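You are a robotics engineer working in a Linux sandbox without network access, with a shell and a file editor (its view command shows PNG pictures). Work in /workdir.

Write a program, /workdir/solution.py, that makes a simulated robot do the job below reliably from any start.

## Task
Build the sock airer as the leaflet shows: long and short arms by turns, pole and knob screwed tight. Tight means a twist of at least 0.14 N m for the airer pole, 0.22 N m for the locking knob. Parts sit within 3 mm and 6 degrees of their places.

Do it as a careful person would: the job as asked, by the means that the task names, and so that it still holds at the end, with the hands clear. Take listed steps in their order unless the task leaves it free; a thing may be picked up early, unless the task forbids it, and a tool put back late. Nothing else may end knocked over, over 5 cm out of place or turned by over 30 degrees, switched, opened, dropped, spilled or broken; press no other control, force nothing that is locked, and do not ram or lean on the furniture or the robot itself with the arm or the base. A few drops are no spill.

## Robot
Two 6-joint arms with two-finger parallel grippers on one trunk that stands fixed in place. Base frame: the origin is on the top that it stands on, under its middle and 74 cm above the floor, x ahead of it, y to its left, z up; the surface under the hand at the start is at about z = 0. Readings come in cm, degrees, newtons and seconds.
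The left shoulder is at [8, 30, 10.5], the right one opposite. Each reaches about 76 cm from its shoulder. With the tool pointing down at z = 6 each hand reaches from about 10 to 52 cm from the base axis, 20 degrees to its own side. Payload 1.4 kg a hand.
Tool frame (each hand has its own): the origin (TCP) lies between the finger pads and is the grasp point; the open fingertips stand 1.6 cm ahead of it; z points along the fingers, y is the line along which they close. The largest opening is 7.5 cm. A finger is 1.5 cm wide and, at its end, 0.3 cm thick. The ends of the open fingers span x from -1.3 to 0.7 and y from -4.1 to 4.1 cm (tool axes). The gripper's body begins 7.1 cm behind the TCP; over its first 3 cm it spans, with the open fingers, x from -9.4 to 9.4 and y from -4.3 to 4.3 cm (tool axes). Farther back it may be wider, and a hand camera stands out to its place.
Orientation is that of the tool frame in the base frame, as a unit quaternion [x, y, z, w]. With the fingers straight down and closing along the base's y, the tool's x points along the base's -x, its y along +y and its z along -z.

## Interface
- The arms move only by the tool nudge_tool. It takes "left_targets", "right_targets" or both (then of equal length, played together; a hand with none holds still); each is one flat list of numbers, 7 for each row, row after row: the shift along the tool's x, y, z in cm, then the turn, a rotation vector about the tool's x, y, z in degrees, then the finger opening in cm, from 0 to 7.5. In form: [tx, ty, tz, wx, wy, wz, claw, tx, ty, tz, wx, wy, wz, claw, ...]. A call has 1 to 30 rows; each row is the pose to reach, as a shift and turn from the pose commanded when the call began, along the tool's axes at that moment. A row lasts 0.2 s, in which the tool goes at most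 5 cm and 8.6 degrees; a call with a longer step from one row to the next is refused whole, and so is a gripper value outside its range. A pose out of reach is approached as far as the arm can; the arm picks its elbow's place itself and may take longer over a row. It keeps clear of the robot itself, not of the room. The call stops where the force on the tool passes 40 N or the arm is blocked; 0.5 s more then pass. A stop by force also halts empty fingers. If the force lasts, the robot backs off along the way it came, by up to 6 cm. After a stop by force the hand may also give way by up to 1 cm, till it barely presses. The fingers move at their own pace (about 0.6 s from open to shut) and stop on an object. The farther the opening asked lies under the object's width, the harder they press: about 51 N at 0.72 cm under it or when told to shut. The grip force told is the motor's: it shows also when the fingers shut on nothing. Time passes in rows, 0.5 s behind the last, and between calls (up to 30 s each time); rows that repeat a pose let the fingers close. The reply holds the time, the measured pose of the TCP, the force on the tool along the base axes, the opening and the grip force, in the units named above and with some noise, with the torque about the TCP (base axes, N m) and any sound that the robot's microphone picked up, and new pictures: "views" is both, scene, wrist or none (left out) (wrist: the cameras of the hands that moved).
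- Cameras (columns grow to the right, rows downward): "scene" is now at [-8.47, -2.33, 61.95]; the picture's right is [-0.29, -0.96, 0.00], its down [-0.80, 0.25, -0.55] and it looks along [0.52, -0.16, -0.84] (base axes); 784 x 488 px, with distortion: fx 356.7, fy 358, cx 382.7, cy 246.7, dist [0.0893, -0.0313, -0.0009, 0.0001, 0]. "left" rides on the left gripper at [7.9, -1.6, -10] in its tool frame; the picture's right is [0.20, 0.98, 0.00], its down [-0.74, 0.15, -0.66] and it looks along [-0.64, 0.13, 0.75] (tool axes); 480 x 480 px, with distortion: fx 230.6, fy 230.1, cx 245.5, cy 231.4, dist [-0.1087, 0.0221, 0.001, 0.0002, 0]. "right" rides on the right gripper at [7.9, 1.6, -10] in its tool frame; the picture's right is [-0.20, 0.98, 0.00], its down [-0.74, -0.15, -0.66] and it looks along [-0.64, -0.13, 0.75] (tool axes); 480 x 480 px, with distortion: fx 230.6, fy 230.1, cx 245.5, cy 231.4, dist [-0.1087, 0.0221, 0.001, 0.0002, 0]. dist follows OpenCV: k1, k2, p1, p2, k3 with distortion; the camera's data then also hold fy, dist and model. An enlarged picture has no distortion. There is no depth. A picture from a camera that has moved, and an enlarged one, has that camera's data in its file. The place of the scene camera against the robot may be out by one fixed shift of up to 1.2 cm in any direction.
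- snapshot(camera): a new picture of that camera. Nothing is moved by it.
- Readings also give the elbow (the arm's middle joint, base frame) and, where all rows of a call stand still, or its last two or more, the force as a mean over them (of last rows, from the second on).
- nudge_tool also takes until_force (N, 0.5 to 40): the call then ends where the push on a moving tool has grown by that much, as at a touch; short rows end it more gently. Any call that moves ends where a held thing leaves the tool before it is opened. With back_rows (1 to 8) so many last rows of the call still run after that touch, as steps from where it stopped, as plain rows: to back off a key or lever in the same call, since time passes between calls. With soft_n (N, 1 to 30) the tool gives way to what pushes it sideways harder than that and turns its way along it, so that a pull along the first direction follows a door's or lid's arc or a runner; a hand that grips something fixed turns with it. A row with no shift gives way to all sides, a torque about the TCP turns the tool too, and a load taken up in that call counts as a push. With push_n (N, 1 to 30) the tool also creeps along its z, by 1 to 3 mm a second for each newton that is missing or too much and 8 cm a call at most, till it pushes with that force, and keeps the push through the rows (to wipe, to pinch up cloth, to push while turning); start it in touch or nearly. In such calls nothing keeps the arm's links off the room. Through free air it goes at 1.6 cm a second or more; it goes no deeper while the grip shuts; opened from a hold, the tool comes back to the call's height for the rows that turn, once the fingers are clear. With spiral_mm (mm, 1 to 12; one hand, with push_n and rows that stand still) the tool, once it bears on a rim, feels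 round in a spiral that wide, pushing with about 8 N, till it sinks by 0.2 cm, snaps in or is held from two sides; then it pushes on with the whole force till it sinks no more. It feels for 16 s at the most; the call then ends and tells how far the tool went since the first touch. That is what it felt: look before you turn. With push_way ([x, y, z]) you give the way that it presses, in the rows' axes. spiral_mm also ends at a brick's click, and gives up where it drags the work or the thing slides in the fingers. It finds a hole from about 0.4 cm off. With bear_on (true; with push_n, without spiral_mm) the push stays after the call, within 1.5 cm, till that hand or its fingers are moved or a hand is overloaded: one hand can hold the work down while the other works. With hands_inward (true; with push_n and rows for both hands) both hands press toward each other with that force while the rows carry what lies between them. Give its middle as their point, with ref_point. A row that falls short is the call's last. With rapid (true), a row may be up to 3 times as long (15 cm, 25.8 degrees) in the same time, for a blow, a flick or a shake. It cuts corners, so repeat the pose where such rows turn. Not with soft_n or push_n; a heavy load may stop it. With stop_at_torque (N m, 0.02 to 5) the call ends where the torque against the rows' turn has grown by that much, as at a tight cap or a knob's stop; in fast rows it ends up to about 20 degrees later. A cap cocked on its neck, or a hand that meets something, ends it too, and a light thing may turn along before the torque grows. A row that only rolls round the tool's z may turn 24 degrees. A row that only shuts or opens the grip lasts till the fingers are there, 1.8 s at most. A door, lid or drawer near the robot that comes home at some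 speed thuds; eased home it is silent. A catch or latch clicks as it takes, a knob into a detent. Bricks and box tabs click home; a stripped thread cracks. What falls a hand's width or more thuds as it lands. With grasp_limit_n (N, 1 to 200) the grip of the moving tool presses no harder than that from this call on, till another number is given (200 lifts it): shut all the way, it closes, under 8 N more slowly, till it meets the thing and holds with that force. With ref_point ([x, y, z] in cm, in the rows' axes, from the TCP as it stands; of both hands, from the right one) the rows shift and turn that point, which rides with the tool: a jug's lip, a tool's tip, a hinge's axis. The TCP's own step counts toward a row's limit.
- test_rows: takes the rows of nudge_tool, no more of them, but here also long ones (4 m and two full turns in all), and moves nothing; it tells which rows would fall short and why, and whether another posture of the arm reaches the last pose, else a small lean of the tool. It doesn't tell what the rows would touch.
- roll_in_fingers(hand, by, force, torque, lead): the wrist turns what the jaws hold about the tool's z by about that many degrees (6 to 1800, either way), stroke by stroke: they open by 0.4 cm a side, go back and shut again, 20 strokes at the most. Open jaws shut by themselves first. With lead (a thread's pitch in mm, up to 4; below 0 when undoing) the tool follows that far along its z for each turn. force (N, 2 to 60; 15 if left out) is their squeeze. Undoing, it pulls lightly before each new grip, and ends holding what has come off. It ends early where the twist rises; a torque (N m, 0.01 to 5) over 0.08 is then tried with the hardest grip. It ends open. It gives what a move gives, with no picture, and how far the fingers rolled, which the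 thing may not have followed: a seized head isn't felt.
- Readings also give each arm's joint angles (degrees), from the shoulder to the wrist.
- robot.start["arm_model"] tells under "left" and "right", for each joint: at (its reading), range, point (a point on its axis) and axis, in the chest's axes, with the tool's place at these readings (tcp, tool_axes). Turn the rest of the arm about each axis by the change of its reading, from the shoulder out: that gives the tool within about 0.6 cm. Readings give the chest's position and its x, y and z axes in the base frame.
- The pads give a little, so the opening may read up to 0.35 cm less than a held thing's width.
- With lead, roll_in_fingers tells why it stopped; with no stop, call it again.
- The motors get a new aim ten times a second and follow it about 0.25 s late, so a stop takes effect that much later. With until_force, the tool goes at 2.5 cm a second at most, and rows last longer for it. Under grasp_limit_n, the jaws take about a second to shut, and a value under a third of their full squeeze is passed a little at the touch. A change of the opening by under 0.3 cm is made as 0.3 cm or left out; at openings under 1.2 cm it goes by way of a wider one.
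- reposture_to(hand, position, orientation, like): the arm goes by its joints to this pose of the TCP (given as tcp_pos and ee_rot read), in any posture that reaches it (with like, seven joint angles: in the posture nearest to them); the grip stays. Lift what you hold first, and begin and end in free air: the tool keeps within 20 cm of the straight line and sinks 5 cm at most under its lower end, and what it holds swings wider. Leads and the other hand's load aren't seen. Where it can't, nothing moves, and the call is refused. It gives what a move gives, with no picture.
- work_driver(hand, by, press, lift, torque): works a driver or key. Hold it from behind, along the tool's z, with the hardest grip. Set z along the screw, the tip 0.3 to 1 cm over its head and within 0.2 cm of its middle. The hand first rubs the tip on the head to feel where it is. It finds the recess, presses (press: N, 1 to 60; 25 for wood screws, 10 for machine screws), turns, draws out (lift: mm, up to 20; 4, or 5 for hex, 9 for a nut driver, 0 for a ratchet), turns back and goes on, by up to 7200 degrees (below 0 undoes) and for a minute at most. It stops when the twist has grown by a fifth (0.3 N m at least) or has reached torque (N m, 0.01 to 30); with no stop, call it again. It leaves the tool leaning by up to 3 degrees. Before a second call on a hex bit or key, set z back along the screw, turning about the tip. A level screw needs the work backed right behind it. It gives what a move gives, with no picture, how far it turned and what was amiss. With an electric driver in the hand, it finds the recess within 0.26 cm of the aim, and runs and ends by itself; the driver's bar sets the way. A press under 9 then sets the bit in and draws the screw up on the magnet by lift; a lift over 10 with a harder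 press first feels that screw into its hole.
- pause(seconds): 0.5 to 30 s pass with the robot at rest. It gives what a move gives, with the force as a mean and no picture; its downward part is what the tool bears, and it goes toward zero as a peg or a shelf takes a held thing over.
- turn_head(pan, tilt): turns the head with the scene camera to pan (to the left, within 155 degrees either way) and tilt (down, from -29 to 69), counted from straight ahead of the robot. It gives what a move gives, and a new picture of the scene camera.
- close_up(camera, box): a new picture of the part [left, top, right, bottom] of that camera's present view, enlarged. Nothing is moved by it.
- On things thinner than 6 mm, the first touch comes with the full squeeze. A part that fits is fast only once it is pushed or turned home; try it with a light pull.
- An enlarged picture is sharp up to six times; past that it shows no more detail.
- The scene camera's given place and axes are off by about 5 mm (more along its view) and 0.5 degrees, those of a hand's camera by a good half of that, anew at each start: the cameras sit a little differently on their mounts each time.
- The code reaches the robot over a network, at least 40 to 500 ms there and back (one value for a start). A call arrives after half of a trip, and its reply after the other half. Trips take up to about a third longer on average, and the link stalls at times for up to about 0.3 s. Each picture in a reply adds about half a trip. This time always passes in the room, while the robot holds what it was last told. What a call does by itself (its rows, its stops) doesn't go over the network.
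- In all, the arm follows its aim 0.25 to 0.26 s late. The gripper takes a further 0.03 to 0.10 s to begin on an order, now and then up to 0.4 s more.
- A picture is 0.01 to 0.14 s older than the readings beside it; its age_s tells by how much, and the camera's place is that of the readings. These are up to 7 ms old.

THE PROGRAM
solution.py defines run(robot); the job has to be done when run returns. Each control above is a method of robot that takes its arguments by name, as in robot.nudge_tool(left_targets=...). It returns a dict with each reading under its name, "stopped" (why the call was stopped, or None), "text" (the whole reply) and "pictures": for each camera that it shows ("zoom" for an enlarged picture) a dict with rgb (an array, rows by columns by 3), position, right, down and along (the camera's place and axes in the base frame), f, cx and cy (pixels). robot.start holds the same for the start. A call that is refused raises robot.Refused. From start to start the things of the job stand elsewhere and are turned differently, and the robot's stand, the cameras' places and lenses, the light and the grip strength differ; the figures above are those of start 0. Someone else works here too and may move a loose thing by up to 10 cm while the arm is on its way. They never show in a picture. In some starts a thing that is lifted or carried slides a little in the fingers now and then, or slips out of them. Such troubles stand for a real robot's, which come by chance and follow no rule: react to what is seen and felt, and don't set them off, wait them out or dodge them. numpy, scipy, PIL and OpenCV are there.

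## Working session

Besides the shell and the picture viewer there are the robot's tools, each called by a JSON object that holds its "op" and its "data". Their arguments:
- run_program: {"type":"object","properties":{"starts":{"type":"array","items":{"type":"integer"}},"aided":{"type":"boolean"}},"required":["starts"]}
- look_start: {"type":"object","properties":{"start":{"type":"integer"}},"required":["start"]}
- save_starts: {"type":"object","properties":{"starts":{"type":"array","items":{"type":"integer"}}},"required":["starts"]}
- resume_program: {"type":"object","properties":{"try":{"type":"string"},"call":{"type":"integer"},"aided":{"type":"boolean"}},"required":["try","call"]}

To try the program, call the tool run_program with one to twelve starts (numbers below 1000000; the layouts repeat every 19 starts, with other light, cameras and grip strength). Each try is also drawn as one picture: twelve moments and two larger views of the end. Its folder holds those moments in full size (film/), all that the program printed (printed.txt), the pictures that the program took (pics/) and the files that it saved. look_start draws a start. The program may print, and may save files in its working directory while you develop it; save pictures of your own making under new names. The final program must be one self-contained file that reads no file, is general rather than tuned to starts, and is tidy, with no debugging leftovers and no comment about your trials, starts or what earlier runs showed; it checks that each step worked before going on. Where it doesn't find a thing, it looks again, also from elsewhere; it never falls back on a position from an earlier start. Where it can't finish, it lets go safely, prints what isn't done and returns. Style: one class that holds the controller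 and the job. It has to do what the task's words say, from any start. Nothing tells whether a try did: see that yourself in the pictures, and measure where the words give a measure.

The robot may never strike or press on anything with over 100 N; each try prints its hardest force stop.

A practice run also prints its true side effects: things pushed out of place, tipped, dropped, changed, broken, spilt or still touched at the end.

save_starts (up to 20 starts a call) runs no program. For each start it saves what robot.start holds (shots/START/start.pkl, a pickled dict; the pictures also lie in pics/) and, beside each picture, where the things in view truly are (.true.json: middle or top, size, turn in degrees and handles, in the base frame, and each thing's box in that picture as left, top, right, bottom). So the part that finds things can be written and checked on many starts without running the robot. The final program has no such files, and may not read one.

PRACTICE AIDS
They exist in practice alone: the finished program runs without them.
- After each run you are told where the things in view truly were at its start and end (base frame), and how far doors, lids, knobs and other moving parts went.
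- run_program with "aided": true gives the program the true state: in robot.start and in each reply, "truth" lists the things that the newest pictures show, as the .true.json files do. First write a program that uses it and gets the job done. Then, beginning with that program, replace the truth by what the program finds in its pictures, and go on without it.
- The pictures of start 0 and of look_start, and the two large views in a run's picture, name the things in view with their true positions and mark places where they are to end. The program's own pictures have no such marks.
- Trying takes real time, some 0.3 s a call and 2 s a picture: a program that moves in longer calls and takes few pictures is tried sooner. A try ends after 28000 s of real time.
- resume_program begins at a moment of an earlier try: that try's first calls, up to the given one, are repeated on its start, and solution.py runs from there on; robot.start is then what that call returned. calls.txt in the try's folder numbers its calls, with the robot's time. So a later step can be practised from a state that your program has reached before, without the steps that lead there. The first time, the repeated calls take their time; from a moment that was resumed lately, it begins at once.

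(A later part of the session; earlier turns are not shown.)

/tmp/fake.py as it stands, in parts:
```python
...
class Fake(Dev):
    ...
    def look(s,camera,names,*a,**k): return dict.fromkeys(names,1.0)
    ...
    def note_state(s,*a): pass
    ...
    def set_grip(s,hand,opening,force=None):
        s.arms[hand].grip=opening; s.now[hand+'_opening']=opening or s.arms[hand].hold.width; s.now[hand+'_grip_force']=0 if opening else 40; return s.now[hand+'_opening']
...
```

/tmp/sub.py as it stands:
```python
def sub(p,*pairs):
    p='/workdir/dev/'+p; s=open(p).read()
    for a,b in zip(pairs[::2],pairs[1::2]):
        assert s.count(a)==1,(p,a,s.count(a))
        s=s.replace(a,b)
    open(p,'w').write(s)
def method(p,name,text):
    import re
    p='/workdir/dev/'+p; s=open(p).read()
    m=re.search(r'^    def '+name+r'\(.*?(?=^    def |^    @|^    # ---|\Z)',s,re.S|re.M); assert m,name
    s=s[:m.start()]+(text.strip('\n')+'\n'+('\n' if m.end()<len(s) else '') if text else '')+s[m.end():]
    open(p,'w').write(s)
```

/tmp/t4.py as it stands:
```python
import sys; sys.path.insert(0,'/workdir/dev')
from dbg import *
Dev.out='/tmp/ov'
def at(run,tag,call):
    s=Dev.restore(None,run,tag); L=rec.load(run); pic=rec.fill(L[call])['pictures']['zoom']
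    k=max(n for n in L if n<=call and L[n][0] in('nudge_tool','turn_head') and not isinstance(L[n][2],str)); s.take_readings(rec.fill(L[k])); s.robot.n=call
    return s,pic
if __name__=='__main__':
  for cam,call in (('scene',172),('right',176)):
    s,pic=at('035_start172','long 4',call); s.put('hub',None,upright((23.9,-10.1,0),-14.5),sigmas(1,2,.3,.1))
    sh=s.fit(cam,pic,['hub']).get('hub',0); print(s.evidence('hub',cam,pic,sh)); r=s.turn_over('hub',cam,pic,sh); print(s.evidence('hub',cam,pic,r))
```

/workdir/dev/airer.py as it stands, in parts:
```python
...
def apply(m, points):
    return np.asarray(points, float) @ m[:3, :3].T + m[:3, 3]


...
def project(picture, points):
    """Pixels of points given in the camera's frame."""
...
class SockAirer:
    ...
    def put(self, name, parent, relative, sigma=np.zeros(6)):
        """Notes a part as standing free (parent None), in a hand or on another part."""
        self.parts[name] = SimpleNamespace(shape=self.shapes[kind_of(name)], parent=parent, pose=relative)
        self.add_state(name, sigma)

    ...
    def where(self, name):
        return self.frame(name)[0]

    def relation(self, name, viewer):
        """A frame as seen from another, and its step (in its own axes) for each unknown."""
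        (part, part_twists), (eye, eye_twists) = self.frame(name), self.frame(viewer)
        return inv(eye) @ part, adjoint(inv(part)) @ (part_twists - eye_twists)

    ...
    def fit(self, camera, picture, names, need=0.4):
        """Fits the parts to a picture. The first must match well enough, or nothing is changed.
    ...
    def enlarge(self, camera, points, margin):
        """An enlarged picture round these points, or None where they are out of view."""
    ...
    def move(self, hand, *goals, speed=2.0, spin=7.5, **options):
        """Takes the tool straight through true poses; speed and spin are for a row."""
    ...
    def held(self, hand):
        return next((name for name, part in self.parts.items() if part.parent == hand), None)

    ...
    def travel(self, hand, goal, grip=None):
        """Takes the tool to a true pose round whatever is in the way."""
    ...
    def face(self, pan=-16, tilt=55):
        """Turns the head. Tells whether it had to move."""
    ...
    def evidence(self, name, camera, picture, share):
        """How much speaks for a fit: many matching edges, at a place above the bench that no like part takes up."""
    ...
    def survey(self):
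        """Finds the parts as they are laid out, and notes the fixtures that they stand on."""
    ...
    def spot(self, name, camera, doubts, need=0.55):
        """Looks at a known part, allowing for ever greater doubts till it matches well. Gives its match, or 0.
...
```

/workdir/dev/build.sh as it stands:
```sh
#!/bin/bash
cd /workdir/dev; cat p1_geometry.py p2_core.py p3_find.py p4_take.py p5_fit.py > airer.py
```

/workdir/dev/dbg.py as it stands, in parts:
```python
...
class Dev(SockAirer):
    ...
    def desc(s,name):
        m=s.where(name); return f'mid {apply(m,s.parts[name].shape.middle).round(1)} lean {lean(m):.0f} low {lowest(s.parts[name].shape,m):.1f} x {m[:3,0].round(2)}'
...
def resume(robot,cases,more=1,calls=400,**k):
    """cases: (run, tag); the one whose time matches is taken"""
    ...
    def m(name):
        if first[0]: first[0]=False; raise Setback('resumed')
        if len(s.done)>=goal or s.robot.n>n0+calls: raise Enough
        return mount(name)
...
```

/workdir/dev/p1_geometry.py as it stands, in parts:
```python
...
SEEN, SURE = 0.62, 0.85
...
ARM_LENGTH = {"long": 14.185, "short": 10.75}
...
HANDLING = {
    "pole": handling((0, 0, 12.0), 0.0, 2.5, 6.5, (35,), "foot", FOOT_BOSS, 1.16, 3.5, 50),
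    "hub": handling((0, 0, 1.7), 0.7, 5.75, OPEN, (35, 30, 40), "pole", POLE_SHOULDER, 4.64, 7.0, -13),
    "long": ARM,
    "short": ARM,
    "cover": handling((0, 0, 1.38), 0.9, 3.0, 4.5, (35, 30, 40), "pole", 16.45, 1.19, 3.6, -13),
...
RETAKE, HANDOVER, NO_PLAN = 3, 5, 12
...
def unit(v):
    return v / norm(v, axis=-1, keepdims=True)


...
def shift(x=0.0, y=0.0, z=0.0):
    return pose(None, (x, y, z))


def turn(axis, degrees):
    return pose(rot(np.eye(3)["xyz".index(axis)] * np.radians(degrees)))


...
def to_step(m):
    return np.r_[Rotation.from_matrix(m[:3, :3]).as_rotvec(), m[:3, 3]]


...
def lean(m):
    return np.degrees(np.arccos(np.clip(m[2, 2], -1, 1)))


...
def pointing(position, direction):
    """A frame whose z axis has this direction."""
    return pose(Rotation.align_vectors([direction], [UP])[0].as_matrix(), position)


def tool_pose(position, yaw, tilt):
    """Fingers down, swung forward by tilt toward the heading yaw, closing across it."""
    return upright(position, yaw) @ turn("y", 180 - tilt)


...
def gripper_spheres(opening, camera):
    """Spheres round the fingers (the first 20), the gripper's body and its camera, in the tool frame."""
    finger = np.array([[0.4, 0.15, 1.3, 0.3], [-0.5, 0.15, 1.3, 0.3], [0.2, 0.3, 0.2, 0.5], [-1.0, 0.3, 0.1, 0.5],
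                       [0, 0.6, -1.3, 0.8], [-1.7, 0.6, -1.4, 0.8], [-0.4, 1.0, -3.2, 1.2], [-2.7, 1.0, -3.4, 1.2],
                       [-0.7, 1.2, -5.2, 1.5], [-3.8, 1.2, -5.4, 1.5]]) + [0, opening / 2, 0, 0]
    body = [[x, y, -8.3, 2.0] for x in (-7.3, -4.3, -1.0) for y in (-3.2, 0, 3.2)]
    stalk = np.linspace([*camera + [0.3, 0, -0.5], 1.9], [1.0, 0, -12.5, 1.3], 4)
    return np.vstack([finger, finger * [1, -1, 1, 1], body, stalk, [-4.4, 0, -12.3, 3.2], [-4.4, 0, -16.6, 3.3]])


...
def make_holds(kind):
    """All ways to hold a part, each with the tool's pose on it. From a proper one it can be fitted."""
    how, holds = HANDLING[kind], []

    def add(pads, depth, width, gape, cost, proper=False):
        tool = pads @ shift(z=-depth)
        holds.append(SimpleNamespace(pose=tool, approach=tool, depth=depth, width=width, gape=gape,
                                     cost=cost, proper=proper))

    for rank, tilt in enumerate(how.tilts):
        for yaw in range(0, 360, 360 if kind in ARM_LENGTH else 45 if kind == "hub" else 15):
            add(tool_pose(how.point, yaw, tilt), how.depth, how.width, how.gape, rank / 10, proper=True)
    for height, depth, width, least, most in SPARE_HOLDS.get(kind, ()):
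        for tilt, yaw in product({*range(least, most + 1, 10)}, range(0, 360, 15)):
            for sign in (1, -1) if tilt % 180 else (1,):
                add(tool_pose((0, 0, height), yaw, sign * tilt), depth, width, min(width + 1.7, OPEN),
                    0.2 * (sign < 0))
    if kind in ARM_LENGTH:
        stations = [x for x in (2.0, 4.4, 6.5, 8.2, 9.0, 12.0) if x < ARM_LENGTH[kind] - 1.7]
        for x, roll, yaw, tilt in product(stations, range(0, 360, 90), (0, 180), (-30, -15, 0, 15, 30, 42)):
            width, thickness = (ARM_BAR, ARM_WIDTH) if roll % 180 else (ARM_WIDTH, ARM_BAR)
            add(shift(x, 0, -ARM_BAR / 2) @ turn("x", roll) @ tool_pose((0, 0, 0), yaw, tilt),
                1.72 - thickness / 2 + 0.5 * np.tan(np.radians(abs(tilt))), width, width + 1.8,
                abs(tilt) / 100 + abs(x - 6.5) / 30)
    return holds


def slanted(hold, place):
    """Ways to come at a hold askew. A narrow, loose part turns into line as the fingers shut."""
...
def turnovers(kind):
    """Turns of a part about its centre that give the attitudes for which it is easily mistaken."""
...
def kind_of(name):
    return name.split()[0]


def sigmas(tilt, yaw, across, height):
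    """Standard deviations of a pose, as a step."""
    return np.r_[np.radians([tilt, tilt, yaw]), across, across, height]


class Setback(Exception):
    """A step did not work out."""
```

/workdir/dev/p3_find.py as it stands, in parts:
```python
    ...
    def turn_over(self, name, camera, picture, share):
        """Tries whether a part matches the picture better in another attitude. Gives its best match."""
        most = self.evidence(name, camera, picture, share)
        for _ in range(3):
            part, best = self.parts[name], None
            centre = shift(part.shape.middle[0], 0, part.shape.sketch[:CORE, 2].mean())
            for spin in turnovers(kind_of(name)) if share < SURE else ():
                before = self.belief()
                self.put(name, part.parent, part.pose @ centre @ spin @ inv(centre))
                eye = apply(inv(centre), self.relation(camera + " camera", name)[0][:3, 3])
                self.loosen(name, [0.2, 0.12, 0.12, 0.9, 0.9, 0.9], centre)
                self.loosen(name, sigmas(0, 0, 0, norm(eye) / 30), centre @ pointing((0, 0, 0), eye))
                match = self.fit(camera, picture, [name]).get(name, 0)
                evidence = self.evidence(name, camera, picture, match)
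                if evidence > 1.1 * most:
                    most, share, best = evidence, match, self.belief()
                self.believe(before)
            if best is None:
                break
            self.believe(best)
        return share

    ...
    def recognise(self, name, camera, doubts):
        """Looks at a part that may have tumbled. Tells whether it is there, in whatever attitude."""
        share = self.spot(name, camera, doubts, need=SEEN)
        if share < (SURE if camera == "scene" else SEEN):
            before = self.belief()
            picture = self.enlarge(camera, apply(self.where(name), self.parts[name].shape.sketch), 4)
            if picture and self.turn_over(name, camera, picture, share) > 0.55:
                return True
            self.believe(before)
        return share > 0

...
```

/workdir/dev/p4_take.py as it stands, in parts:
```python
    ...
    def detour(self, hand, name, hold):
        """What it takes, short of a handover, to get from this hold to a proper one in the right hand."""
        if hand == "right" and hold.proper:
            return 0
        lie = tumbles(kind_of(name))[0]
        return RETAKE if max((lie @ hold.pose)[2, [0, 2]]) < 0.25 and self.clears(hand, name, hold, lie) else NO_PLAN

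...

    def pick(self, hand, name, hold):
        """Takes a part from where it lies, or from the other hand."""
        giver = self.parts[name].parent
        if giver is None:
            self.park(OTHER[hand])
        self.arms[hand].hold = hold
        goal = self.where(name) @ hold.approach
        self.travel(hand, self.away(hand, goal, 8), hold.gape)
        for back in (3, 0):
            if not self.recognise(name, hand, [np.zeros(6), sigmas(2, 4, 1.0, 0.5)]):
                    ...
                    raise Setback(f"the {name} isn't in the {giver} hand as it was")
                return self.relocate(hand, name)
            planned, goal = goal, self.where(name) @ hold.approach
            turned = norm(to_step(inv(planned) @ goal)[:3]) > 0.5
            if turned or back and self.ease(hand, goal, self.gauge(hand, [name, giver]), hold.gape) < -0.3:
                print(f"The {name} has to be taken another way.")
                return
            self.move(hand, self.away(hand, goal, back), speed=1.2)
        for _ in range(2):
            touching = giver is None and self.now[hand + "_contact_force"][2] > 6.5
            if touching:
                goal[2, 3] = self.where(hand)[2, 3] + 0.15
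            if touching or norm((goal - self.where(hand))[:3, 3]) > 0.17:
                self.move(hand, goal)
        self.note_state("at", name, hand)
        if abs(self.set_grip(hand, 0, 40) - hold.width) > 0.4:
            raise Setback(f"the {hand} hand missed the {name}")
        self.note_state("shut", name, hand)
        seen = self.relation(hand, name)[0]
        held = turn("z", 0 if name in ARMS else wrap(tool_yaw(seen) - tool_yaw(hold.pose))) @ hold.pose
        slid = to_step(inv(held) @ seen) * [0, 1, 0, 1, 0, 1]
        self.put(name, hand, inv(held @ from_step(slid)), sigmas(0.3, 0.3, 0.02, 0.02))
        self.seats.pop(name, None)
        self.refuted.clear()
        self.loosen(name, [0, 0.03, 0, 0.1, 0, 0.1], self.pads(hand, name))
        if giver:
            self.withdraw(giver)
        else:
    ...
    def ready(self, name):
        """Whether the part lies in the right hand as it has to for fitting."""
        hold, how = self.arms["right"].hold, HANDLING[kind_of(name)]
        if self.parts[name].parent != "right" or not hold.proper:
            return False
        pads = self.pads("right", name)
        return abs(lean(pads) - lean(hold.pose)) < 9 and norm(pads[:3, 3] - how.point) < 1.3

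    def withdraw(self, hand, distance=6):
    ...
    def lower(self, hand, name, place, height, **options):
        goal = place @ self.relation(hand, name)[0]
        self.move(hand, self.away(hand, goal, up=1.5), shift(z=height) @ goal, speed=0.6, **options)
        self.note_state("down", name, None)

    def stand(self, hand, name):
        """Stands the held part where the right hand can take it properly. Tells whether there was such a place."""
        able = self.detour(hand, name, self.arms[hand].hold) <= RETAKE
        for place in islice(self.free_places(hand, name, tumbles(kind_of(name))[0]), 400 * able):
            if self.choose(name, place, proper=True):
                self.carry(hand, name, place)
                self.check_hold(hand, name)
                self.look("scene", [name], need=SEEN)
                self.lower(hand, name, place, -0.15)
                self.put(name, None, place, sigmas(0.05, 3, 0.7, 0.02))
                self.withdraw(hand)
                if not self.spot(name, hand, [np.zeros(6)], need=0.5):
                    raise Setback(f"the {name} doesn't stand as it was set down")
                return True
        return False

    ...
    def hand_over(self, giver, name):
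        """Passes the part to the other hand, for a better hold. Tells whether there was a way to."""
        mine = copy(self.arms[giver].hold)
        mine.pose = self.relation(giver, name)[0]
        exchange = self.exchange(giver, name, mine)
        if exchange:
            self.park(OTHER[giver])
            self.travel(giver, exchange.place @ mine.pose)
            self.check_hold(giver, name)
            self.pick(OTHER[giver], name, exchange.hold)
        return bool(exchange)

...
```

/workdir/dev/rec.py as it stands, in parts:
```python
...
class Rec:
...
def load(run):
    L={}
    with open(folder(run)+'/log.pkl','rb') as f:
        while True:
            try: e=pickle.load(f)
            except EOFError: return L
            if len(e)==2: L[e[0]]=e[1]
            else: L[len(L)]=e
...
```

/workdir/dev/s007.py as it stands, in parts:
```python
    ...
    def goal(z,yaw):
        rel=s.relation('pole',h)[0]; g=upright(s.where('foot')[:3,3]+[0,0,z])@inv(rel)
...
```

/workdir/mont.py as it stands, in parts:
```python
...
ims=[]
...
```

View /tmp/m.png

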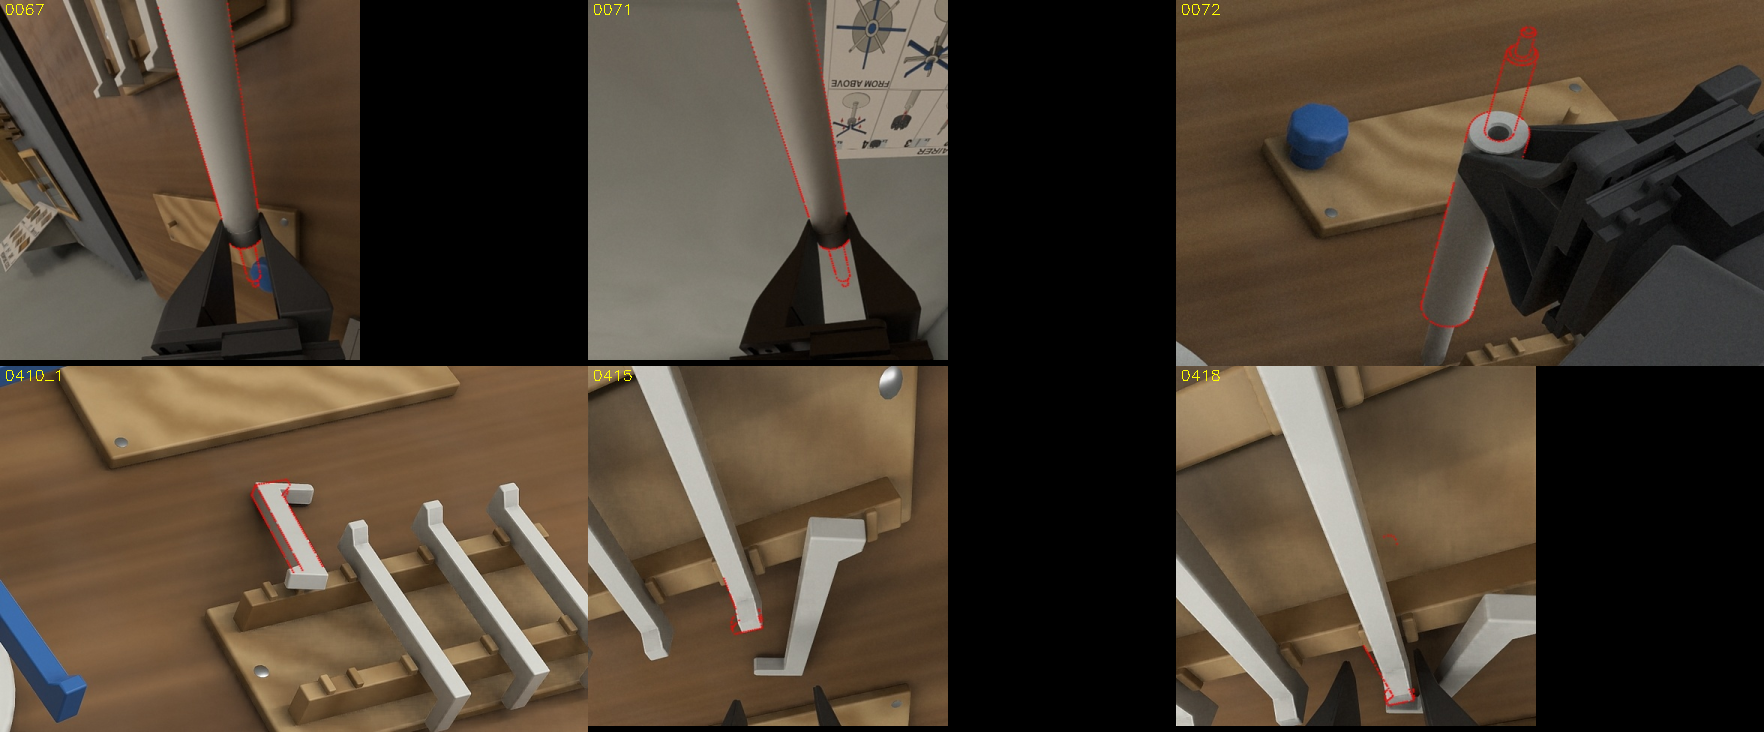

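```bash
cd /workdir/dev; cat > /tmp/e7.py <<'E'
import sys; sys.path.insert(0,'/tmp')
from sub import *
sub('p1_geometry.py',
"stalk = np.linspace([*camera + [0.3, 0, -0.5], 1.9], [1.0, 0, -12.5, 1.3], 4)",
"stalk = np.linspace([*camera + [0.3, 0, -0.5], 1.9], [1.0, 0, -12.5, 1.3], 4)\n    stalk[0, 3] = 2.7",
"""    for rank, tilt in enumerate(how.tilts):
        for yaw in range(0, 360, 360 if kind in ARM_LENGTH else 45 if kind == "hub" else 15):
            add(tool_pose(how.point, yaw, tilt), how.depth, how.width, how.gape, rank / 10, proper=True)
""",
"""    for (rank, tilt), along in product(enumerate(how.tilts), (0, 0.8) if kind in ARM_LENGTH else (0,)):
        for yaw in range(0, 360, 360 if kind in ARM_LENGTH else 45 if kind == "hub" else 15):
            add(shift(along) @ tool_pose(how.point, yaw, tilt), how.depth, how.width, how.gape, rank / 10 + along, True)
""",
"""    return holds


def slanted""","""    return holds


def slanted""")
sub('p3_find.py',
"""        for _ in range(3):
            part, best = self.parts[name], None""","""        for lap in range(3):
            part, best = self.parts[name], None""",
"turnovers(kind_of(name)) if share < SURE else ()","turnovers(kind_of(name)) if lap == 0 or share < SURE else ()",
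"""        if share < (SURE if camera == "scene" else SEEN):""","""        if share < (SURE if camera == "scene" else 0.75):""",
"""            if picture and self.turn_over(name, camera, picture, share) > 0.55:""",
"""            if picture and self.turn_over(name, camera, picture, share) > (0.7 if camera == "scene" else 0.55):""")
sub('p4_take.py',
"""        for _ in range(2):
            touching = giver is None""","""        self.close_on(hand, name, goal)
        seen = self.relation(hand, name)[0]
        XXX
        for _ in range(2):
            touching = giver is None""")
s=open('p4_take.py').read()
a=s.index("        XXX\n"); b=s.index("        held = turn(\"z\"")
s=s[:a]+s[b:]
s=s.replace('''    def pick(self, hand, name, hold):
''','''    def close_on(self, hand, name, goal):
        """Trims the hand's pose, without pressing on what the part lies on, and shuts the fingers."""
        arm = self.arms[hand]
        for _ in range(2):
            miss = to_step(inv(goal) @ self.where(hand))
            touching = self.parts[name].parent is None and self.now[hand + "_contact_force"][2] > 6.5
            if touching and norm(miss[:3]) > 0.06:
                arm.barred.append(arm.angles)
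                raise Setback(f"something holds the {hand} hand off the {name}")
            if touching:
                goal[2, 3] = self.where(hand)[2, 3] + 0.15
            if touching or norm(miss[3:]) > 0.17:
                self.move(hand, goal)
        self.note_state("at", name, hand)
        if abs(self.set_grip(hand, 0, 40) - arm.hold.width) > 0.4:
            for hold in self.holds[kind_of(name)]:
                hold.cost += norm((hold.pose - arm.hold.pose)[:3, 2:]) < 0.3
            raise Setback(f"the {hand} hand missed the {name}")
        self.note_state("shut", name, hand)

    def pick(self, hand, name, hold):
''')
open('p4_take.py','w').write(s)
sub('p4_take.py',
"""        hold, how = self.arms["right"].hold, HANDLING[kind_of(name)]
        if self.parts[name].parent != "right" or not hold.proper:
            return False
        pads = self.pads("right", name)
        return abs(lean(pads) - lean(hold.pose)) < 9 and norm(pads[:3, 3] - how.point) < 1.3
""",
"""        hold = self.arms["right"].hold
        if self.parts[name].parent != "right" or not hold.proper:
            return False
        pads, meant = self.pads("right", name), hold.pose @ shift(z=hold.depth)
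        return abs(lean(pads) - lean(meant)) < 9 and norm((pads - meant)[:3, 3]) < 1.3

    def grasp(self, hand):
        \"\"\"The hand's hold as it has turned out.\"\"\"
        hold = copy(self.arms[hand].hold)
        hold.pose, hold.proper = self.relation(hand, self.held(hand))[0], False
        return hold
""",
"""        able = self.detour(hand, name, self.arms[hand].hold) <= RETAKE
""","""        able = self.detour(hand, name, self.grasp(hand)) == RETAKE
""",
"""                self.look("scene", [name], need=SEEN)
                self.lower(""","""                self.recognise(name, "scene", [np.zeros(6)])
                if lean(inv(place) @ self.where(name)) > 60:
                    raise Setback(f"the {name} lies the wrong way up in the {hand} hand")
                self.lower(""",
"""        mine = copy(self.arms[giver].hold)
        mine.pose = self.relation(giver, name)[0]
""","""        mine = self.grasp(giver)
""")
E
python /tmp/e7.py; ./build.sh; sed -n '/def pick/,/def grips/p' p4_take.py
```

```text
    def pick(self, hand, name, hold):
        """Takes a part from where it lies, or from the other hand."""
        giver = self.parts[name].parent
        if giver is None:
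            self.park(OTHER[hand])
        self.arms[hand].hold = hold
        goal = self.where(name) @ hold.approach
        self.travel(hand, self.away(hand, goal, 8), hold.gape)
        for back in (3, 0):
            if not self.recognise(name, hand, [np.zeros(6), sigmas(2, 4, 1.0, 0.5)]):
                if giver:
                    raise Setback(f"the {name} isn't in the {giver} hand as it was")
                return self.relocate(hand, name)
            planned, goal = goal, self.where(name) @ hold.approach
            turned = norm(to_step(inv(planned) @ goal)[:3]) > 0.5
            if turned or back and self.ease(hand, goal, self.gauge(hand, [name, giver]), hold.gape) < -0.3:
                print(f"The {name} has to be taken another way.")
                return
            self.move(hand, self.away(hand, goal, back), speed=1.2)
        self.close_on(hand, name, goal)
        seen = self.relation(hand, name)[0]
        held = turn("z", 0 if name in ARMS else wrap(tool_yaw(seen) - tool_yaw(hold.pose))) @ hold.pose
        slid = to_step(inv(held) @ seen) * [0, 1, 0, 1, 0, 1]
        self.put(name, hand, inv(held @ from_step(slid)), sigmas(0.3, 0.3, 0.02, 0.02))
        self.seats.pop(name, None)
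        self.refuted.clear()
        self.loosen(name, [0, 0.03, 0, 0.1, 0, 0.1], self.pads(hand, name))
        if giver:
            self.withdraw(giver)
        else:
            here, up = self.where(hand), HANDLING[kind_of(name)].clear if self.where(name)[2, 3] > 15 else 1.5
            self.move(hand, self.away(hand, here, up=up), self.away(hand, here, 4, up), speed=1.0)
        self.check_hold(hand, name)

    def grips(self, hand):
```

```bash
cd /workdir/dev; cat > /tmp/e8.py <<'E'
import sys; sys.path.insert(0,'/tmp')
from sub import *
sub('p4_take.py',
"""        able = self.detour(hand, name, self.grasp(hand)) == RETAKE
""","""        able = self.detour(hand, name, self.arms[hand].hold) <= RETAKE
""",
"""                    raise Setback(f"the {name} lies the wrong way up in the {hand} hand")
""","""                    self.arms[hand].hold = self.grasp(hand)
                    raise Setback(f"the {name} lies the wrong way up in the {hand} hand")
""")
sub('p1_geometry.py',"""    stalk = np.linspace([*camera + [0.3, 0, -0.5], 1.9], [1.0, 0, -12.5, 1.3], 4)
    stalk[0, 3] = 2.7
""","""    stalk = np.c_[np.linspace(camera + [0.3, 0, -0.5], [1.0, 0, -12.5], 4), [2.7, 1.7, 1.5, 1.3]]
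""")
E
python /tmp/e8.py; ./build.sh; sed -n '/INJECT drop pole/,/\[62\] at/p' ../runs/035_start169/dev.txt | grep -E "pole:|rec" | cut -c1-100
cat > /tmp/b3.py <<'E'
import sys; sys.path.insert(0,'/tmp')
from t4 import *
import re
for cam,call in (('scene',int(sys.argv[1])),):
    s,pic=at('035_start169','rec73',call); L=rec.load('035_start169')
    z=np.array([0.96,0.1,-0.29]); m=pointing((0,0,0),unit(z)); m[:3,3]=np.array([39.4,-50.3,2.2])-unit(z)*9.42
    s.put('pole',None,m,sigmas(2,2,.3,.3)); sh=s.fit(cam,pic,['pole']).get('pole',0); print(s.evidence('pole',cam,pic,sh),s.desc('pole')); r=s.turn_over('pole',cam,pic,sh); print(s.evidence('pole',cam,pic,r))
E
```

```text
== checkpoint rec29 call 29 t=46.7
[35] fit scene x5.9 pole:0.22 sur 2.0
[36] fit scene x5.2 pole:0.24 sur 0.9
[37] fit scene x4.5 pole:0.31 sur 3.9
[53] fit scene x6.0 pole:109.44 sur 4.0
[53] fit scene x6.0 pole:0.89 sur 0.0
[57] fit right x1.9 pole:0.93 sur 1.2
[59] fit right x1.6 pole:0.94 sur 1.6
== checkpoint rec126 call 126 t=187.5
[132] fit scene x5.8 pole:0.20 sur 1.8
[133] fit scene x5.2 pole:0.23 sur 1.0
[134] fit scene x4.5 pole:0.32 sur 3.6
[149] fit scene x6.1 pole:52.55 sur 4.0
[149] fit scene x6.1 pole:59.64 sur 3.0
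[149] fit scene x6.1 pole:0.96 sur 0.0
[153] fit right x1.8 pole:0.99 sur 1.1
[155] fit right x1.6 pole:0.93 sur 1.7
[159] fit right x1.4 pole:0.97 sur 2.5
[161] fit right x1.4 pole:0.96 sur 1.7
[162] fit scene x6.1 pole:0.82 sur 0.7
[166] fit right x1.7 pole:0.93 sur 1.0
[169] fit right x1.9 pole:0.91 sur 1.4
[171] fit right x1.5 pole:0.89 sur 3.2
[175] fit right x1.2 pole:0.96 sur 2.5
[177] fit right x1.2 pole:0.94 sur 0.5
[178] fit right x3.4 pole:0.97 foot:0.89 sur 2.9
[181] fit right x3.4 pole:0.96 foot:0.86 sur 1.2
[181] fit scene x6.1 pole:0.93 foot:0.96 sur 2.0
[191] fit right x3.7 pole:0.98 foot:0.92 sur 4.0
[191] fit scene x6.0 pole:0.97 foot:0.97 sur 2.4
[194] fit right x3.7 pole:0.86 foot:0.93 sur 2.0
[235] fit right x3.8 pole:0.87 foot:0.89 sur 0.8
[252] fit right x3.9 pole:0.94 foot:0.90 sur 0.9
[262] fit right x4.9 pole:0.96 foot:0.97 sur 1.5
[262] fit scene x6.0 pole:0.75 foot:0.96 sur 2.3
[277] fit right x2.5 hub:0.81 pole:0.82 sur 1.2
[280] fit right x2.6 hub:0.80 pole:0.93 sur 0.9
[280] fit scene x6.1 hub:0.84 pole:0.95 sur 1.0
[286] fit right x2.8 hub:0.77 pole:0.95 sur 0.8
[286] fit scene x6.1 hub:0.85 pole:0.93 sur 0.9
[289] fit right x4.0 hub:0.66 pole:0.98 sur 1.4
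[289] fit scene x6.1 hub:0.84 pole:0.93 sur 1.4
[293] fit right x4.9 hub:0.80 pole:0.96 sur 1.1
[293] fit scene x6.0 hub:0.89 pole:0.77 sur 1.4
== checkpoint rec304 call 304 t=467.1
[340] fit right x1.6 long4:0.90 hub:0.88 pole:0.67 sur 1.4
[343] fit right x1.7 long4:0.92 hub:0.89 pole:0.64 sur 1.7
[343] fit scene x6.1 long4:0.92 hub:0.88 pole:0.74 sur 3.8
[349] fit right x1.7 long4:0.88 hub:0.86 pole:0.72 sur 1.7
[349] fit scene x6.1 long4:0.88 hub:0.86 pole:0.76 sur 2.2
[352] fit right x1.9 long4:0.87 hub:0.85 pole:0.74 sur 2.2
[352] fit scene x6.0 long4:0.88 hub:0.87 pole:0.71 sur 2.1
[355] fit right x2.0 long4:0.83 hub:0.86 pole:0.70 sur 2.4
[355] fit scene x6.0 long4:0.90 hub:0.89 pole:0.73 sur 3.1
[361] fit right x2.6 long4:0.96 hub:0.82 pole:0.65 sur 4.0
[361] fit scene x6.1 long4:0.70 hub:0.85 pole:0.76 sur 4.2
[372] fit right x1.6 long3:0.91 hub:0.86 pole:0.68 long4:0.84 sur 2.9
[375] fit right x1.6 long3:0.91 hub:0.88 pole:0.67 long4:0.82 sur 3.0
[375] fit scene x6.1 long3:0.85 hub:0.84 pole:0.73 long4:0.61 sur 4.5
[383] fit right x1.6 long3:0.96 hub:0.88 pole:0.72 long4:0.78 sur 3.8
[383] fit scene x6.1 long3:0.89 hub:0.84 pole:0.73 long4:0.82 sur 5.0
[386] fit right x1.9 long3:0.89 hub:0.86 pole:0.68 long4:0.60 sur 2.3
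[386] fit scene x6.0 long3:0.87 hub:0.87 pole:0.69 long4:0.89 sur 4.5
[392] fit right x2.5 long3:0.67 hub:0.78 pole:0.66 long4:0.79 sur 4.4
[392] fit scene x6.1 long3:0.57 hub:0.85 pole:0.76 long4:0.96 sur 2.2
[392] fit right x2.5 long3:0.67 hub:0.78 pole:0.64 long4:0.79 sur 4.1
[392] fit scene x6.1 long3:0.69 hub:0.85 pole:0.77 long4:0.96 sur 2.4
[403] fit right x1.5 long2:0.93 hub:0.89 long3:0.85 pole:0.66 long4:0.95 sur 2.6
[406] fit right x1.6 long2:0.92 hub:0.89 long3:0.80 pole:0.70 long4:0.98 sur 3.4
[406] fit scene x6.1 long2:0.90 hub:0.84 long3:0.67 pole:0.70 long4:0.95 sur 3.7
[412] fit right x1.7 long2:0.94 hub:0.88 long3:0.75 pole:0.71 long4:1.00 sur 3.3
[412] fit scene x6.0 long2:0.90 hub:0.88 long3:0.89 pole:0.74 long4:0.95 sur 3.8
[415] fit right x1.9 long2:0.79 hub:0.86 long3:0.76 pole:0.70 long4:1.00 sur 3.2
[415] fit scene x6.1 long2:0.86 hub:0.88 long3:0.85 pole:0.72 long4:0.96 sur 2.7
[421] fit right x2.6 long2:0.96 hub:0.82 long3:0.89 pole:0.64 long4:0.95 sur 3.7
[421] fit scene x6.1 long2:0.65 hub:0.85 long3:0.91 pole:0.75 long4:0.98 sur 3.7
[432] fit right x1.5 long1:0.90 hub:0.86 long2:0.87 long3:0.92 pole:0.65 long4:1.00 sur 3.4
[435] fit right x1.6 long1:0.98 hub:0.88 long2:0.82 long3:0.97 pole:0.66 long4:1.00 sur 3.1
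[435] fit scene x6.1 long1:0.88 hub:0.88 long2:0.79 long3:1.00 pole:0.70 long4:0.98 sur 3.0
[445] fit right x1.7 long1:0.96 hub:0.86 long2:0.80 long3:0.98 pole:0.66 long4:1.00 sur 3.7
[445] fit scene x6.1 long1:0.88 hub:0.86 long2:0.90 long3:1.00 pole:0.72 long4:0.98 sur 3.7
[448] fit right x1.9 long1:0.82 hub:0.86 long2:0.78 long3:0.96 pole:0.66 long4:0.96 sur 4.0
[448] fit scene x6.1 long1:0.90 hub:0.89 long2:0.87 long3:0.95 pole:0.70 long4:0.98 sur 3.3
[454] fit right x2.6 long1:0.96 hub:0.83 long2:0.88 long3:0.99 pole:0.64 long4:1.00 sur 3.8
[454] fit scene x6.0 long1:0.92 hub:0.63 long2:0.51 long3:0.79 pole:0.63 long4:0.98 sur 3.1
[514] fit right x1.5 short1:0.90 hub:0.89 long1:0.80 long2:0.99 long3:0.97 pole:0.67 long4:0.92 sur 
[517] fit right x1.6 short1:0.92 hub:0.90 long1:0.85 long2:0.99 long3:0.96 pole:0.63 long4:0.90 sur 
[517] fit scene x6.0 short1:0.89 hub:0.87 long1:0.96 long2:0.85 long3:0.95 pole:0.72 long4:0.99 sur 
[523] fit right x1.7 short1:0.91 hub:0.92 long1:0.82 long2:0.96 long3:0.94 pole:0.65 long4:0.91 sur 
[523] fit scene x6.1 short1:0.90 hub:0.87 long1:0.96 long2:0.79 long3:0.94 pole:0.75 long4:0.99 sur 
[526] fit right x2.0 short1:0.91 hub:0.88 long1:0.84 long2:0.94 long3:0.96 pole:0.71 long4:0.83 sur 
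[526] fit scene x6.1 short1:0.80 hub:0.85 long1:0.93 long2:0.57 long3:0.94 pole:0.72 long4:0.91 sur 
[532] fit right x2.6 short1:0.94 hub:0.85 long1:0.92 long2:1.00 long3:0.99 pole:0.57 long4:0.85 sur 
[532] fit scene x6.1 short1:0.82 hub:0.89 long1:0.82 long2:0.98 long3:0.93 pole:0.75 long4:0.80 sur 
[543] fit right x1.6 short3:0.90 hub:0.83 long1:1.00 long2:0.94 long3:0.92 pole:0.67 long4:0.83 shor
[546] fit right x1.7 short3:0.88 hub:0.87 long1:0.96 long2:0.94 long3:0.87 pole:0.64 long4:0.86 shor
[546] fit scene x6.1 short3:0.87 hub:0.88 long1:0.94 long2:0.96 long3:0.99 pole:0.77 long4:0.89 shor
[554] fit right x1.7 short3:0.90 hub:0.87 long1:1.00 long2:0.93 long3:0.91 pole:0.65 long4:0.88 shor
[554] fit scene x6.0 short3:0.89 hub:0.88 long1:0.73 long2:0.94 long3:0.87 pole:0.71 long4:0.97 shor
[557] fit right x2.0 short3:0.93 hub:0.85 long1:0.96 long2:0.99 long3:0.92 pole:0.73 long4:0.91 shor
[557] fit scene x6.1 short3:0.87 hub:0.87 long1:0.53 long2:0.94 long3:0.83 pole:0.69 long4:0.99 shor
[563] fit right x2.6 short3:0.99 hub:0.84 long1:1.00 long2:0.96 long3:0.82 pole:0.64 long4:0.92 shor
[563] fit scene x6.1 short3:0.79 hub:0.85 long1:1.00 long2:0.94 long3:0.83 pole:0.73 long4:0.97 shor
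[575] fit right x1.5 short2:0.89 hub:0.84 long1:1.00 long2:0.88 long3:0.78 short3:0.92 pole:0.65 lon
[578] fit right x1.6 short2:0.92 hub:0.86 long1:0.97 long2:0.93 long3:0.85 short3:0.91 pole:0.61 lon
[578] fit scene x6.1 short2:0.88 hub:0.82 long1:0.96 long2:0.99 long3:0.85 short3:0.96 pole:0.74 lon
[584] fit right x1.7 short2:0.85 hub:0.87 long1:0.96 long2:0.91 long3:0.84 short3:0.96 pole:0.66 lon
[584] fit scene x6.1 short2:0.84 hub:0.83 long1:0.96 long2:0.99 long3:0.93 short3:0.71 pole:0.73 lon
[587] fit right x1.9 short2:0.86 hub:0.85 long1:0.96 long2:0.85 long3:0.86 short3:0.92 pole:0.70 lon
[587] fit scene x6.1 short2:0.83 hub:0.84 long1:0.95 long2:0.84 long3:0.99 short3:0.79 pole:0.67 lon
[593] fit right x2.6 short2:0.99 hub:0.82 long1:0.99 long2:0.85 long3:0.91 short3:0.97 pole:0.62 lon
[593] fit scene x6.1 short2:0.80 hub:0.84 long1:0.93 long2:0.84 long3:0.97 short3:0.82 pole:0.76 lon
[604] fit right x1.5 short4:0.87 hub:0.71 long1:0.80 long2:0.85 long3:0.96 short2:0.92 short3:0.98 p
[607] fit right x1.6 short4:0.87 hub:0.75 long1:0.81 long2:0.85 long3:0.96 short2:0.94 short3:0.95 p
[607] fit scene x6.1 short4:0.87 hub:0.83 long1:0.99 long2:0.92 long3:0.90 short2:0.88 short3:0.96 p
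[616] fit right x1.7 short4:0.85 hub:0.78 long1:0.80 long2:0.86 long3:0.96 short2:0.92 short3:0.98 p
[616] fit scene x6.1 short4:0.88 hub:0.81 long1:0.99 long2:0.98 long3:0.85 short2:0.65 short3:0.95 p
[619] fit right x1.9 short4:0.92 hub:0.80 long1:0.72 long2:0.87 long3:1.00 short2:0.92 short3:1.00 p
[619] fit scene x6.1 short4:0.81 hub:0.82 long1:0.87 long2:0.98 long3:0.73 short2:0.83 short3:0.96 p
[625] fit right x2.6 short4:0.91 hub:0.78 long1:0.86 long2:0.96 long3:1.00 short2:0.97 short3:0.95 p
[625] fit scene x6.1 short4:0.81 hub:0.77 long1:0.87 long2:0.94 long3:0.93 short2:0.78 short3:0.97 p
[629] fit scene x6.0 hub:0.80 pole:0.77 long1:0.87 long2:0.96 long3:1.00 short2:0.93 short3:0.92 sho
[657] fit right x2.9 cover:0.81 pole:0.61 hub:0.77 long1:0.87 long2:0.79 long3:0.96 short2:0.97 shor
[660] fit scene x6.0 cover:0.75 pole:1.00 hub:0.82 long1:0.89 long3:0.78 short2:0.87 short3:0.75 sho
[666] fit right x3.8 cover:0.82 pole:0.62 hub:0.69 long3:1.00 short3:0.91 long4:0.92 short1:0.80 sur
[666] fit scene x6.1 cover:0.74 pole:0.86 hub:0.76 long1:1.00 long3:0.87 short2:0.89 short3:0.51 sho
[669] fit right x4.1 cover:0.80 pole:0.61 hub:0.61 short3:1.00 long4:0.96 sur 2.8
[669] fit scene x6.1 cover:0.79 pole:0.68 hub:0.81 long1:1.00 long3:0.85 short2:0.91 short3:0.53 sho
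[673] fit right x5.0 cover:0.86 pole:0.66 hub:0.73 long2:0.99 short3:0.96 short4:0.95 long4:0.87 sur
[673] fit scene x6.1 cover:0.83 pole:0.71 hub:0.86 long1:1.00 long2:1.00 long3:0.85 short2:0.87 shor
[685] fit right x3.1 knob:0.92 pole:0.71 hub:0.86 cover:0.85 long1:0.94 long2:1.00 short2:0.89 short
[688] fit right x3.3 knob:0.92 pole:0.55 hub:0.88 cover:0.84 long1:0.94 long2:1.00 short2:0.96 short
[688] fit scene x6.1 knob:0.95 pole:1.00 hub:0.83 cover:0.80 long1:1.00 long3:1.00 short2:0.97 short
```

```bash
cd /workdir/dev; python /tmp/b3.py 53 2>&1 | tail -6 | cut -c1-160; python /workdir/mont.py /tmp/m.png 2 0.7 ../runs/035_start169/ov/0053_1.jpg $(ls -t /tmp/ov/0053*.jpg | head -1)
```

```text
[53] fit scene x6.0 pole:0.88 sur 4.3
117.47655029137069 mid [ 39.5 -50.7   2.1] lean 107 low -0.9 x [-0.29 -0.13 -0.95]
[53] fit scene x6.0 pole:0.91 sur 0.0
-- turn_over pole scene 0.88 -> 0.91 mid [ 33.6 -50.4   4.1] lean 73 low 0.1 x [0.3  0.13 0.95]
188.41150039858675
```

View /tmp/m.png

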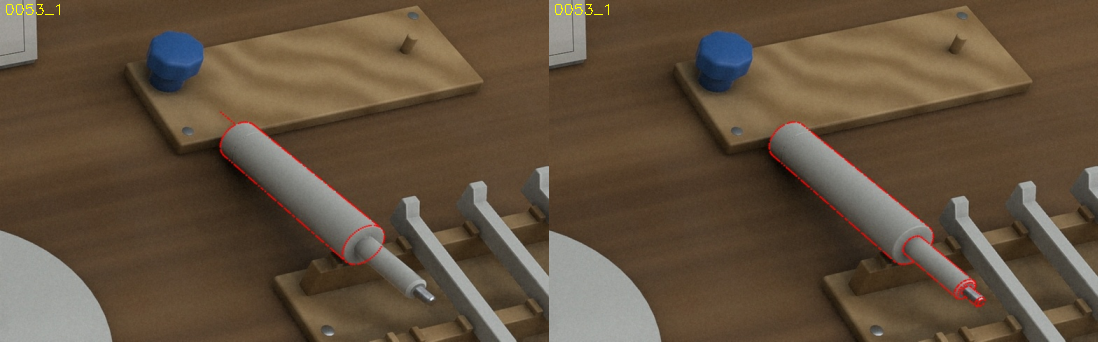

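```bash
cd /workdir/dev; (timeout 560 python /tmp/fake19.py 0 1 2 3 4 5 6 7 8 9 > /tmp/f1.txt 2>&1 &) ; timeout 560 python /tmp/fake19.py 10 11 12 13 14 15 16 17 18 > /tmp/f2.txt 2>&1; sleep 30; cat /tmp/f1.txt /tmp/f2.txt | sed -E 's/ [0-9]+r [0-9]+s//g; s/ [ls][1-4]:r \|//g' | cut -c1-200
cat > ../solution.py <<'E'
import sys; sys.path.insert(0,'/workdir/dev')
from dbg import *
def run(robot): resume(robot,[('035_start175','rec548'),('035_start172','rec147'),('035_start173','rec719'),('035_start168','rec499'),('035_start169','rec29'),('035_start168','rec696')],more=1,calls=400)
E
ls ../runs/035_start{175,172,173}/ck_rec*
```

```text
0 pe:r | hb:lr | cr:r | kb:r | 
1 pe:r | hb:lr | cr:r | kb:r | 
2 pe:r | hb:r | cr:lr | kb:r | 
3 pe:r | hb:lr | cr:r | kb:r | 
4 pe:r | hb:r | cr:r | 10 pe:r | hb:lr | cr:r | kb:r | 
11 pe:r | hb:lr | cr:r | kb:r | 
12 pe:r | hb:r | cr:r | kb:r | 
13 pe:r | hb:r | cr:lr | replay done
../runs/035_start172/ck_rec147.pkl
../runs/035_start172/ck_rec239.pkl
../runs/035_start172/ck_rec329.pkl
../runs/035_start173/ck_rec27.pkl
../runs/035_start173/ck_rec537.pkl
../runs/035_start173/ck_rec60.pkl
../runs/035_start173/ck_rec719.pkl
../runs/035_start173/ck_rec735.pkl
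../runs/035_start173/ck_rec755.pkl
../runs/035_start173/ck_rec781.pkl
../runs/035_start173/ck_rec811.pkl
../runs/035_start173/ck_rec833.pkl
../runs/035_start173/ck_rec863.pkl
../runs/035_start173/ck_rec887.pkl
../runs/035_start173/ck_rec937.pkl
../runs/035_start175/ck_rec26.pkl
../runs/035_start175/ck_rec287.pkl
../runs/035_start175/ck_rec412.pkl
../runs/035_start175/ck_rec548.pkl
../runs/035_start175/ck_rec569.pkl
../runs/035_start175/ck_rec589.pkl
../runs/035_start175/ck_rec609.pkl
../runs/035_start175/ck_rec629.pkl
../runs/035_start175/ck_rec649.pkl
../runs/035_start175/ck_rec669.pkl
../runs/035_start175/ck_rec689.pkl
../runs/035_start175/ck_rec709.pkl
```

```bash
cd /workdir; cat > solution.py <<'E'
import sys; sys.path.insert(0,'/workdir/dev')
from dbg import *
def run(robot):
    s=Dev(Rec(robot)); s.survey(); s.face(-50,50)
    s.travel('right',tool_pose((38,-56,16),-20,30)); s.spot('pole','right',[np.zeros(6)]); s.spot('pole','scene',[np.zeros(6)])
    for k,(yaw,tilt) in enumerate(((-140,10),(-110,30),(60,10),(-170,0),(30,-10))):
        try: s.travel('right',tool_pose((30,-52,20),yaw,tilt))
        except Setback as e: print(e); continue
        for n in ('short 1','short 2','short 3'): s.look('right',[n]); s.look('scene',[n])
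        cam=s.where('right camera'); pic=s.enlarge('scene',cam[:3,3],6)
        im=pic['rgb'][:,:,::-1].copy(); im=np.uint8(255*(im/255)**0.55); back=inv(s.where('scene camera'))
        c=np.array(list(product((-2.1,2.1),(-2.1,2.1),(-2.3,0))))
        p=project(pic,apply(back@cam,c))
        for i,j in product(range(8),repeat=2):
            if (c[i]!=c[j]).sum()==1: cv2.line(im,p[i].astype(int).tolist(),p[j].astype(int).tolist(),(0,0,255),1,cv2.LINE_AA)
        cv2.imwrite(f'cam{k}.png',im)
E
```

```text
(no output)
```

{"op": "run_program", "data": {"starts": [0]}}

```text
start 0: the program ran to its end; ended at 34 s after 22 calls; force stops 0; side effects: none; picture: runs/036_start0/film.png
truly, at the start (base frame, cm): airer hub middle [59.9, 8.7, 1.6], turned 8.0 degrees; long airer arm middle [29.4, 17.6, 3.0], turned 0.0 degrees; long airer arm middle [29.4, 13.2, 3.0], turned 0.0 degrees; long airer arm middle [29.4, 8.8, 3.0], turned 0.0 degrees; long airer arm middle [29.4, 4.4, 3.0], turned 0.0 degrees; short airer arm middle [27.6, -40.4, 3.0], turned 0.0 degrees; short airer arm middle [27.6, -44.8, 3.0], turned 0.0 degrees; short airer arm middle [27.6, -49.2, 3.0], turned 0.0 degrees; short airer arm middle [27.6, -53.6, 3.0], turned 0.0 degrees; hub cover middle [42.6, -1.2, 0.7], turned -16.0 degrees; airer pole middle [47.5, -55.5, 10.4], turned -90.0 degrees; locking knob middle [38.8, -34.1, 1.6], turned -72.0 degrees; airer foot middle [33.0, -18.0, 2.3], turned -90.0 degrees
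truly, at the end (base frame, cm): airer hub middle [59.9, 8.7, 1.6], turned 8.0 degrees; long airer arm middle [29.4, 17.6, 3.0], turned 0.0 degrees; long airer arm middle [29.4, 13.2, 3.0], turned 0.0 degrees; long airer arm middle [29.4, 8.8, 3.0], turned 0.0 degrees; long airer arm middle [29.4, 4.4, 3.0], turned 0.0 degrees; short airer arm middle [27.6, -40.4, 3.0], turned 0.0 degrees; short airer arm middle [27.6, -44.8, 3.0], turned 0.0 degrees; short airer arm middle [27.6, -49.2, 3.0], turned 0.0 degrees; short airer arm middle [27.6, -53.6, 3.0], turned 0.0 degrees; hub cover middle [42.6, -1.2, 0.7], turned -16.0 degrees; airer pole middle [47.5, -55.5, 10.4], turned -90.0 degrees; locking knob middle [38.8, -34.1, 1.6], turned -72.0 degrees; leaflet middle [63.0, -25.4, 13.3], turned -86.0 degrees; airer foot middle [33.0, -18.0, 2.3], turned -90.0 degrees
the right hand can't reach that far
the right hand can't reach that far
the right hand can't reach that far
the right hand can't reach that far
the right hand can't reach that far
```

```bash
cd /workdir; sed -i 's/tool_pose((30,-52,20),yaw,tilt)/upright((36,-50,13),-35)@turn("y",-22)@turn("z",35)@tool_pose((0,0,0),yaw,0)/; s/((-140,10),(-110,30),(60,10),(-170,0),(30,-10))/((-140,0),(-95,0),(70,0),(-35,0),(25,0))/' solution.py
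```

```text
(no output)
```

{"op": "run_program", "data": {"starts": [0]}}

```text
start 0: the program ran to its end; ended at 67 s after 61 calls; force stops 0; side effects: none; picture: runs/037_start0/film.png
truly, at the start (base frame, cm): airer hub middle [59.9, 8.7, 1.6], turned 8.0 degrees; long airer arm middle [29.4, 17.6, 3.0], turned 0.0 degrees; long airer arm middle [29.4, 13.2, 3.0], turned 0.0 degrees; long airer arm middle [29.4, 8.8, 3.0], turned 0.0 degrees; long airer arm middle [29.4, 4.4, 3.0], turned 0.0 degrees; short airer arm middle [27.6, -40.4, 3.0], turned 0.0 degrees; short airer arm middle [27.6, -44.8, 3.0], turned 0.0 degrees; short airer arm middle [27.6, -49.2, 3.0], turned 0.0 degrees; short airer arm middle [27.6, -53.6, 3.0], turned 0.0 degrees; hub cover middle [42.6, -1.2, 0.7], turned -16.0 degrees; airer pole middle [47.5, -55.5, 10.4], turned -90.0 degrees; locking knob middle [38.8, -34.1, 1.6], turned -72.0 degrees; airer foot middle [33.0, -18.0, 2.3], turned -90.0 degrees
truly, at the end (base frame, cm): airer hub middle [59.9, 8.7, 1.6], turned 8.0 degrees; long airer arm middle [29.4, 17.6, 3.0], turned 0.0 degrees; long airer arm middle [29.4, 13.2, 3.0], turned 0.0 degrees; long airer arm middle [29.4, 8.8, 3.0], turned 0.0 degrees; long airer arm middle [29.4, 4.4, 3.0], turned 0.0 degrees; short airer arm middle [27.6, -40.4, 3.0], turned 0.0 degrees; short airer arm middle [27.6, -44.8, 3.0], turned 0.0 degrees; short airer arm middle [27.6, -49.2, 3.0], turned 0.0 degrees; short airer arm middle [27.6, -53.6, 3.0], turned 0.0 degrees; hub cover middle [42.6, -1.2, 0.7], turned -16.0 degrees; airer pole middle [47.5, -55.5, 10.4], turned -90.0 degrees; locking knob middle [38.8, -34.1, 1.6], turned -72.0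 degrees; airer foot middle [33.0, -18.0, 2.3], turned -90.0 degrees; leaflet middle [63.0, -25.4, 13.3], turned -86.0 degrees
```

```bash
cd /workdir; python mont.py /tmp/m.png 3 0.7 runs/037_start0/cam*.png
```

```text
(no output)
```

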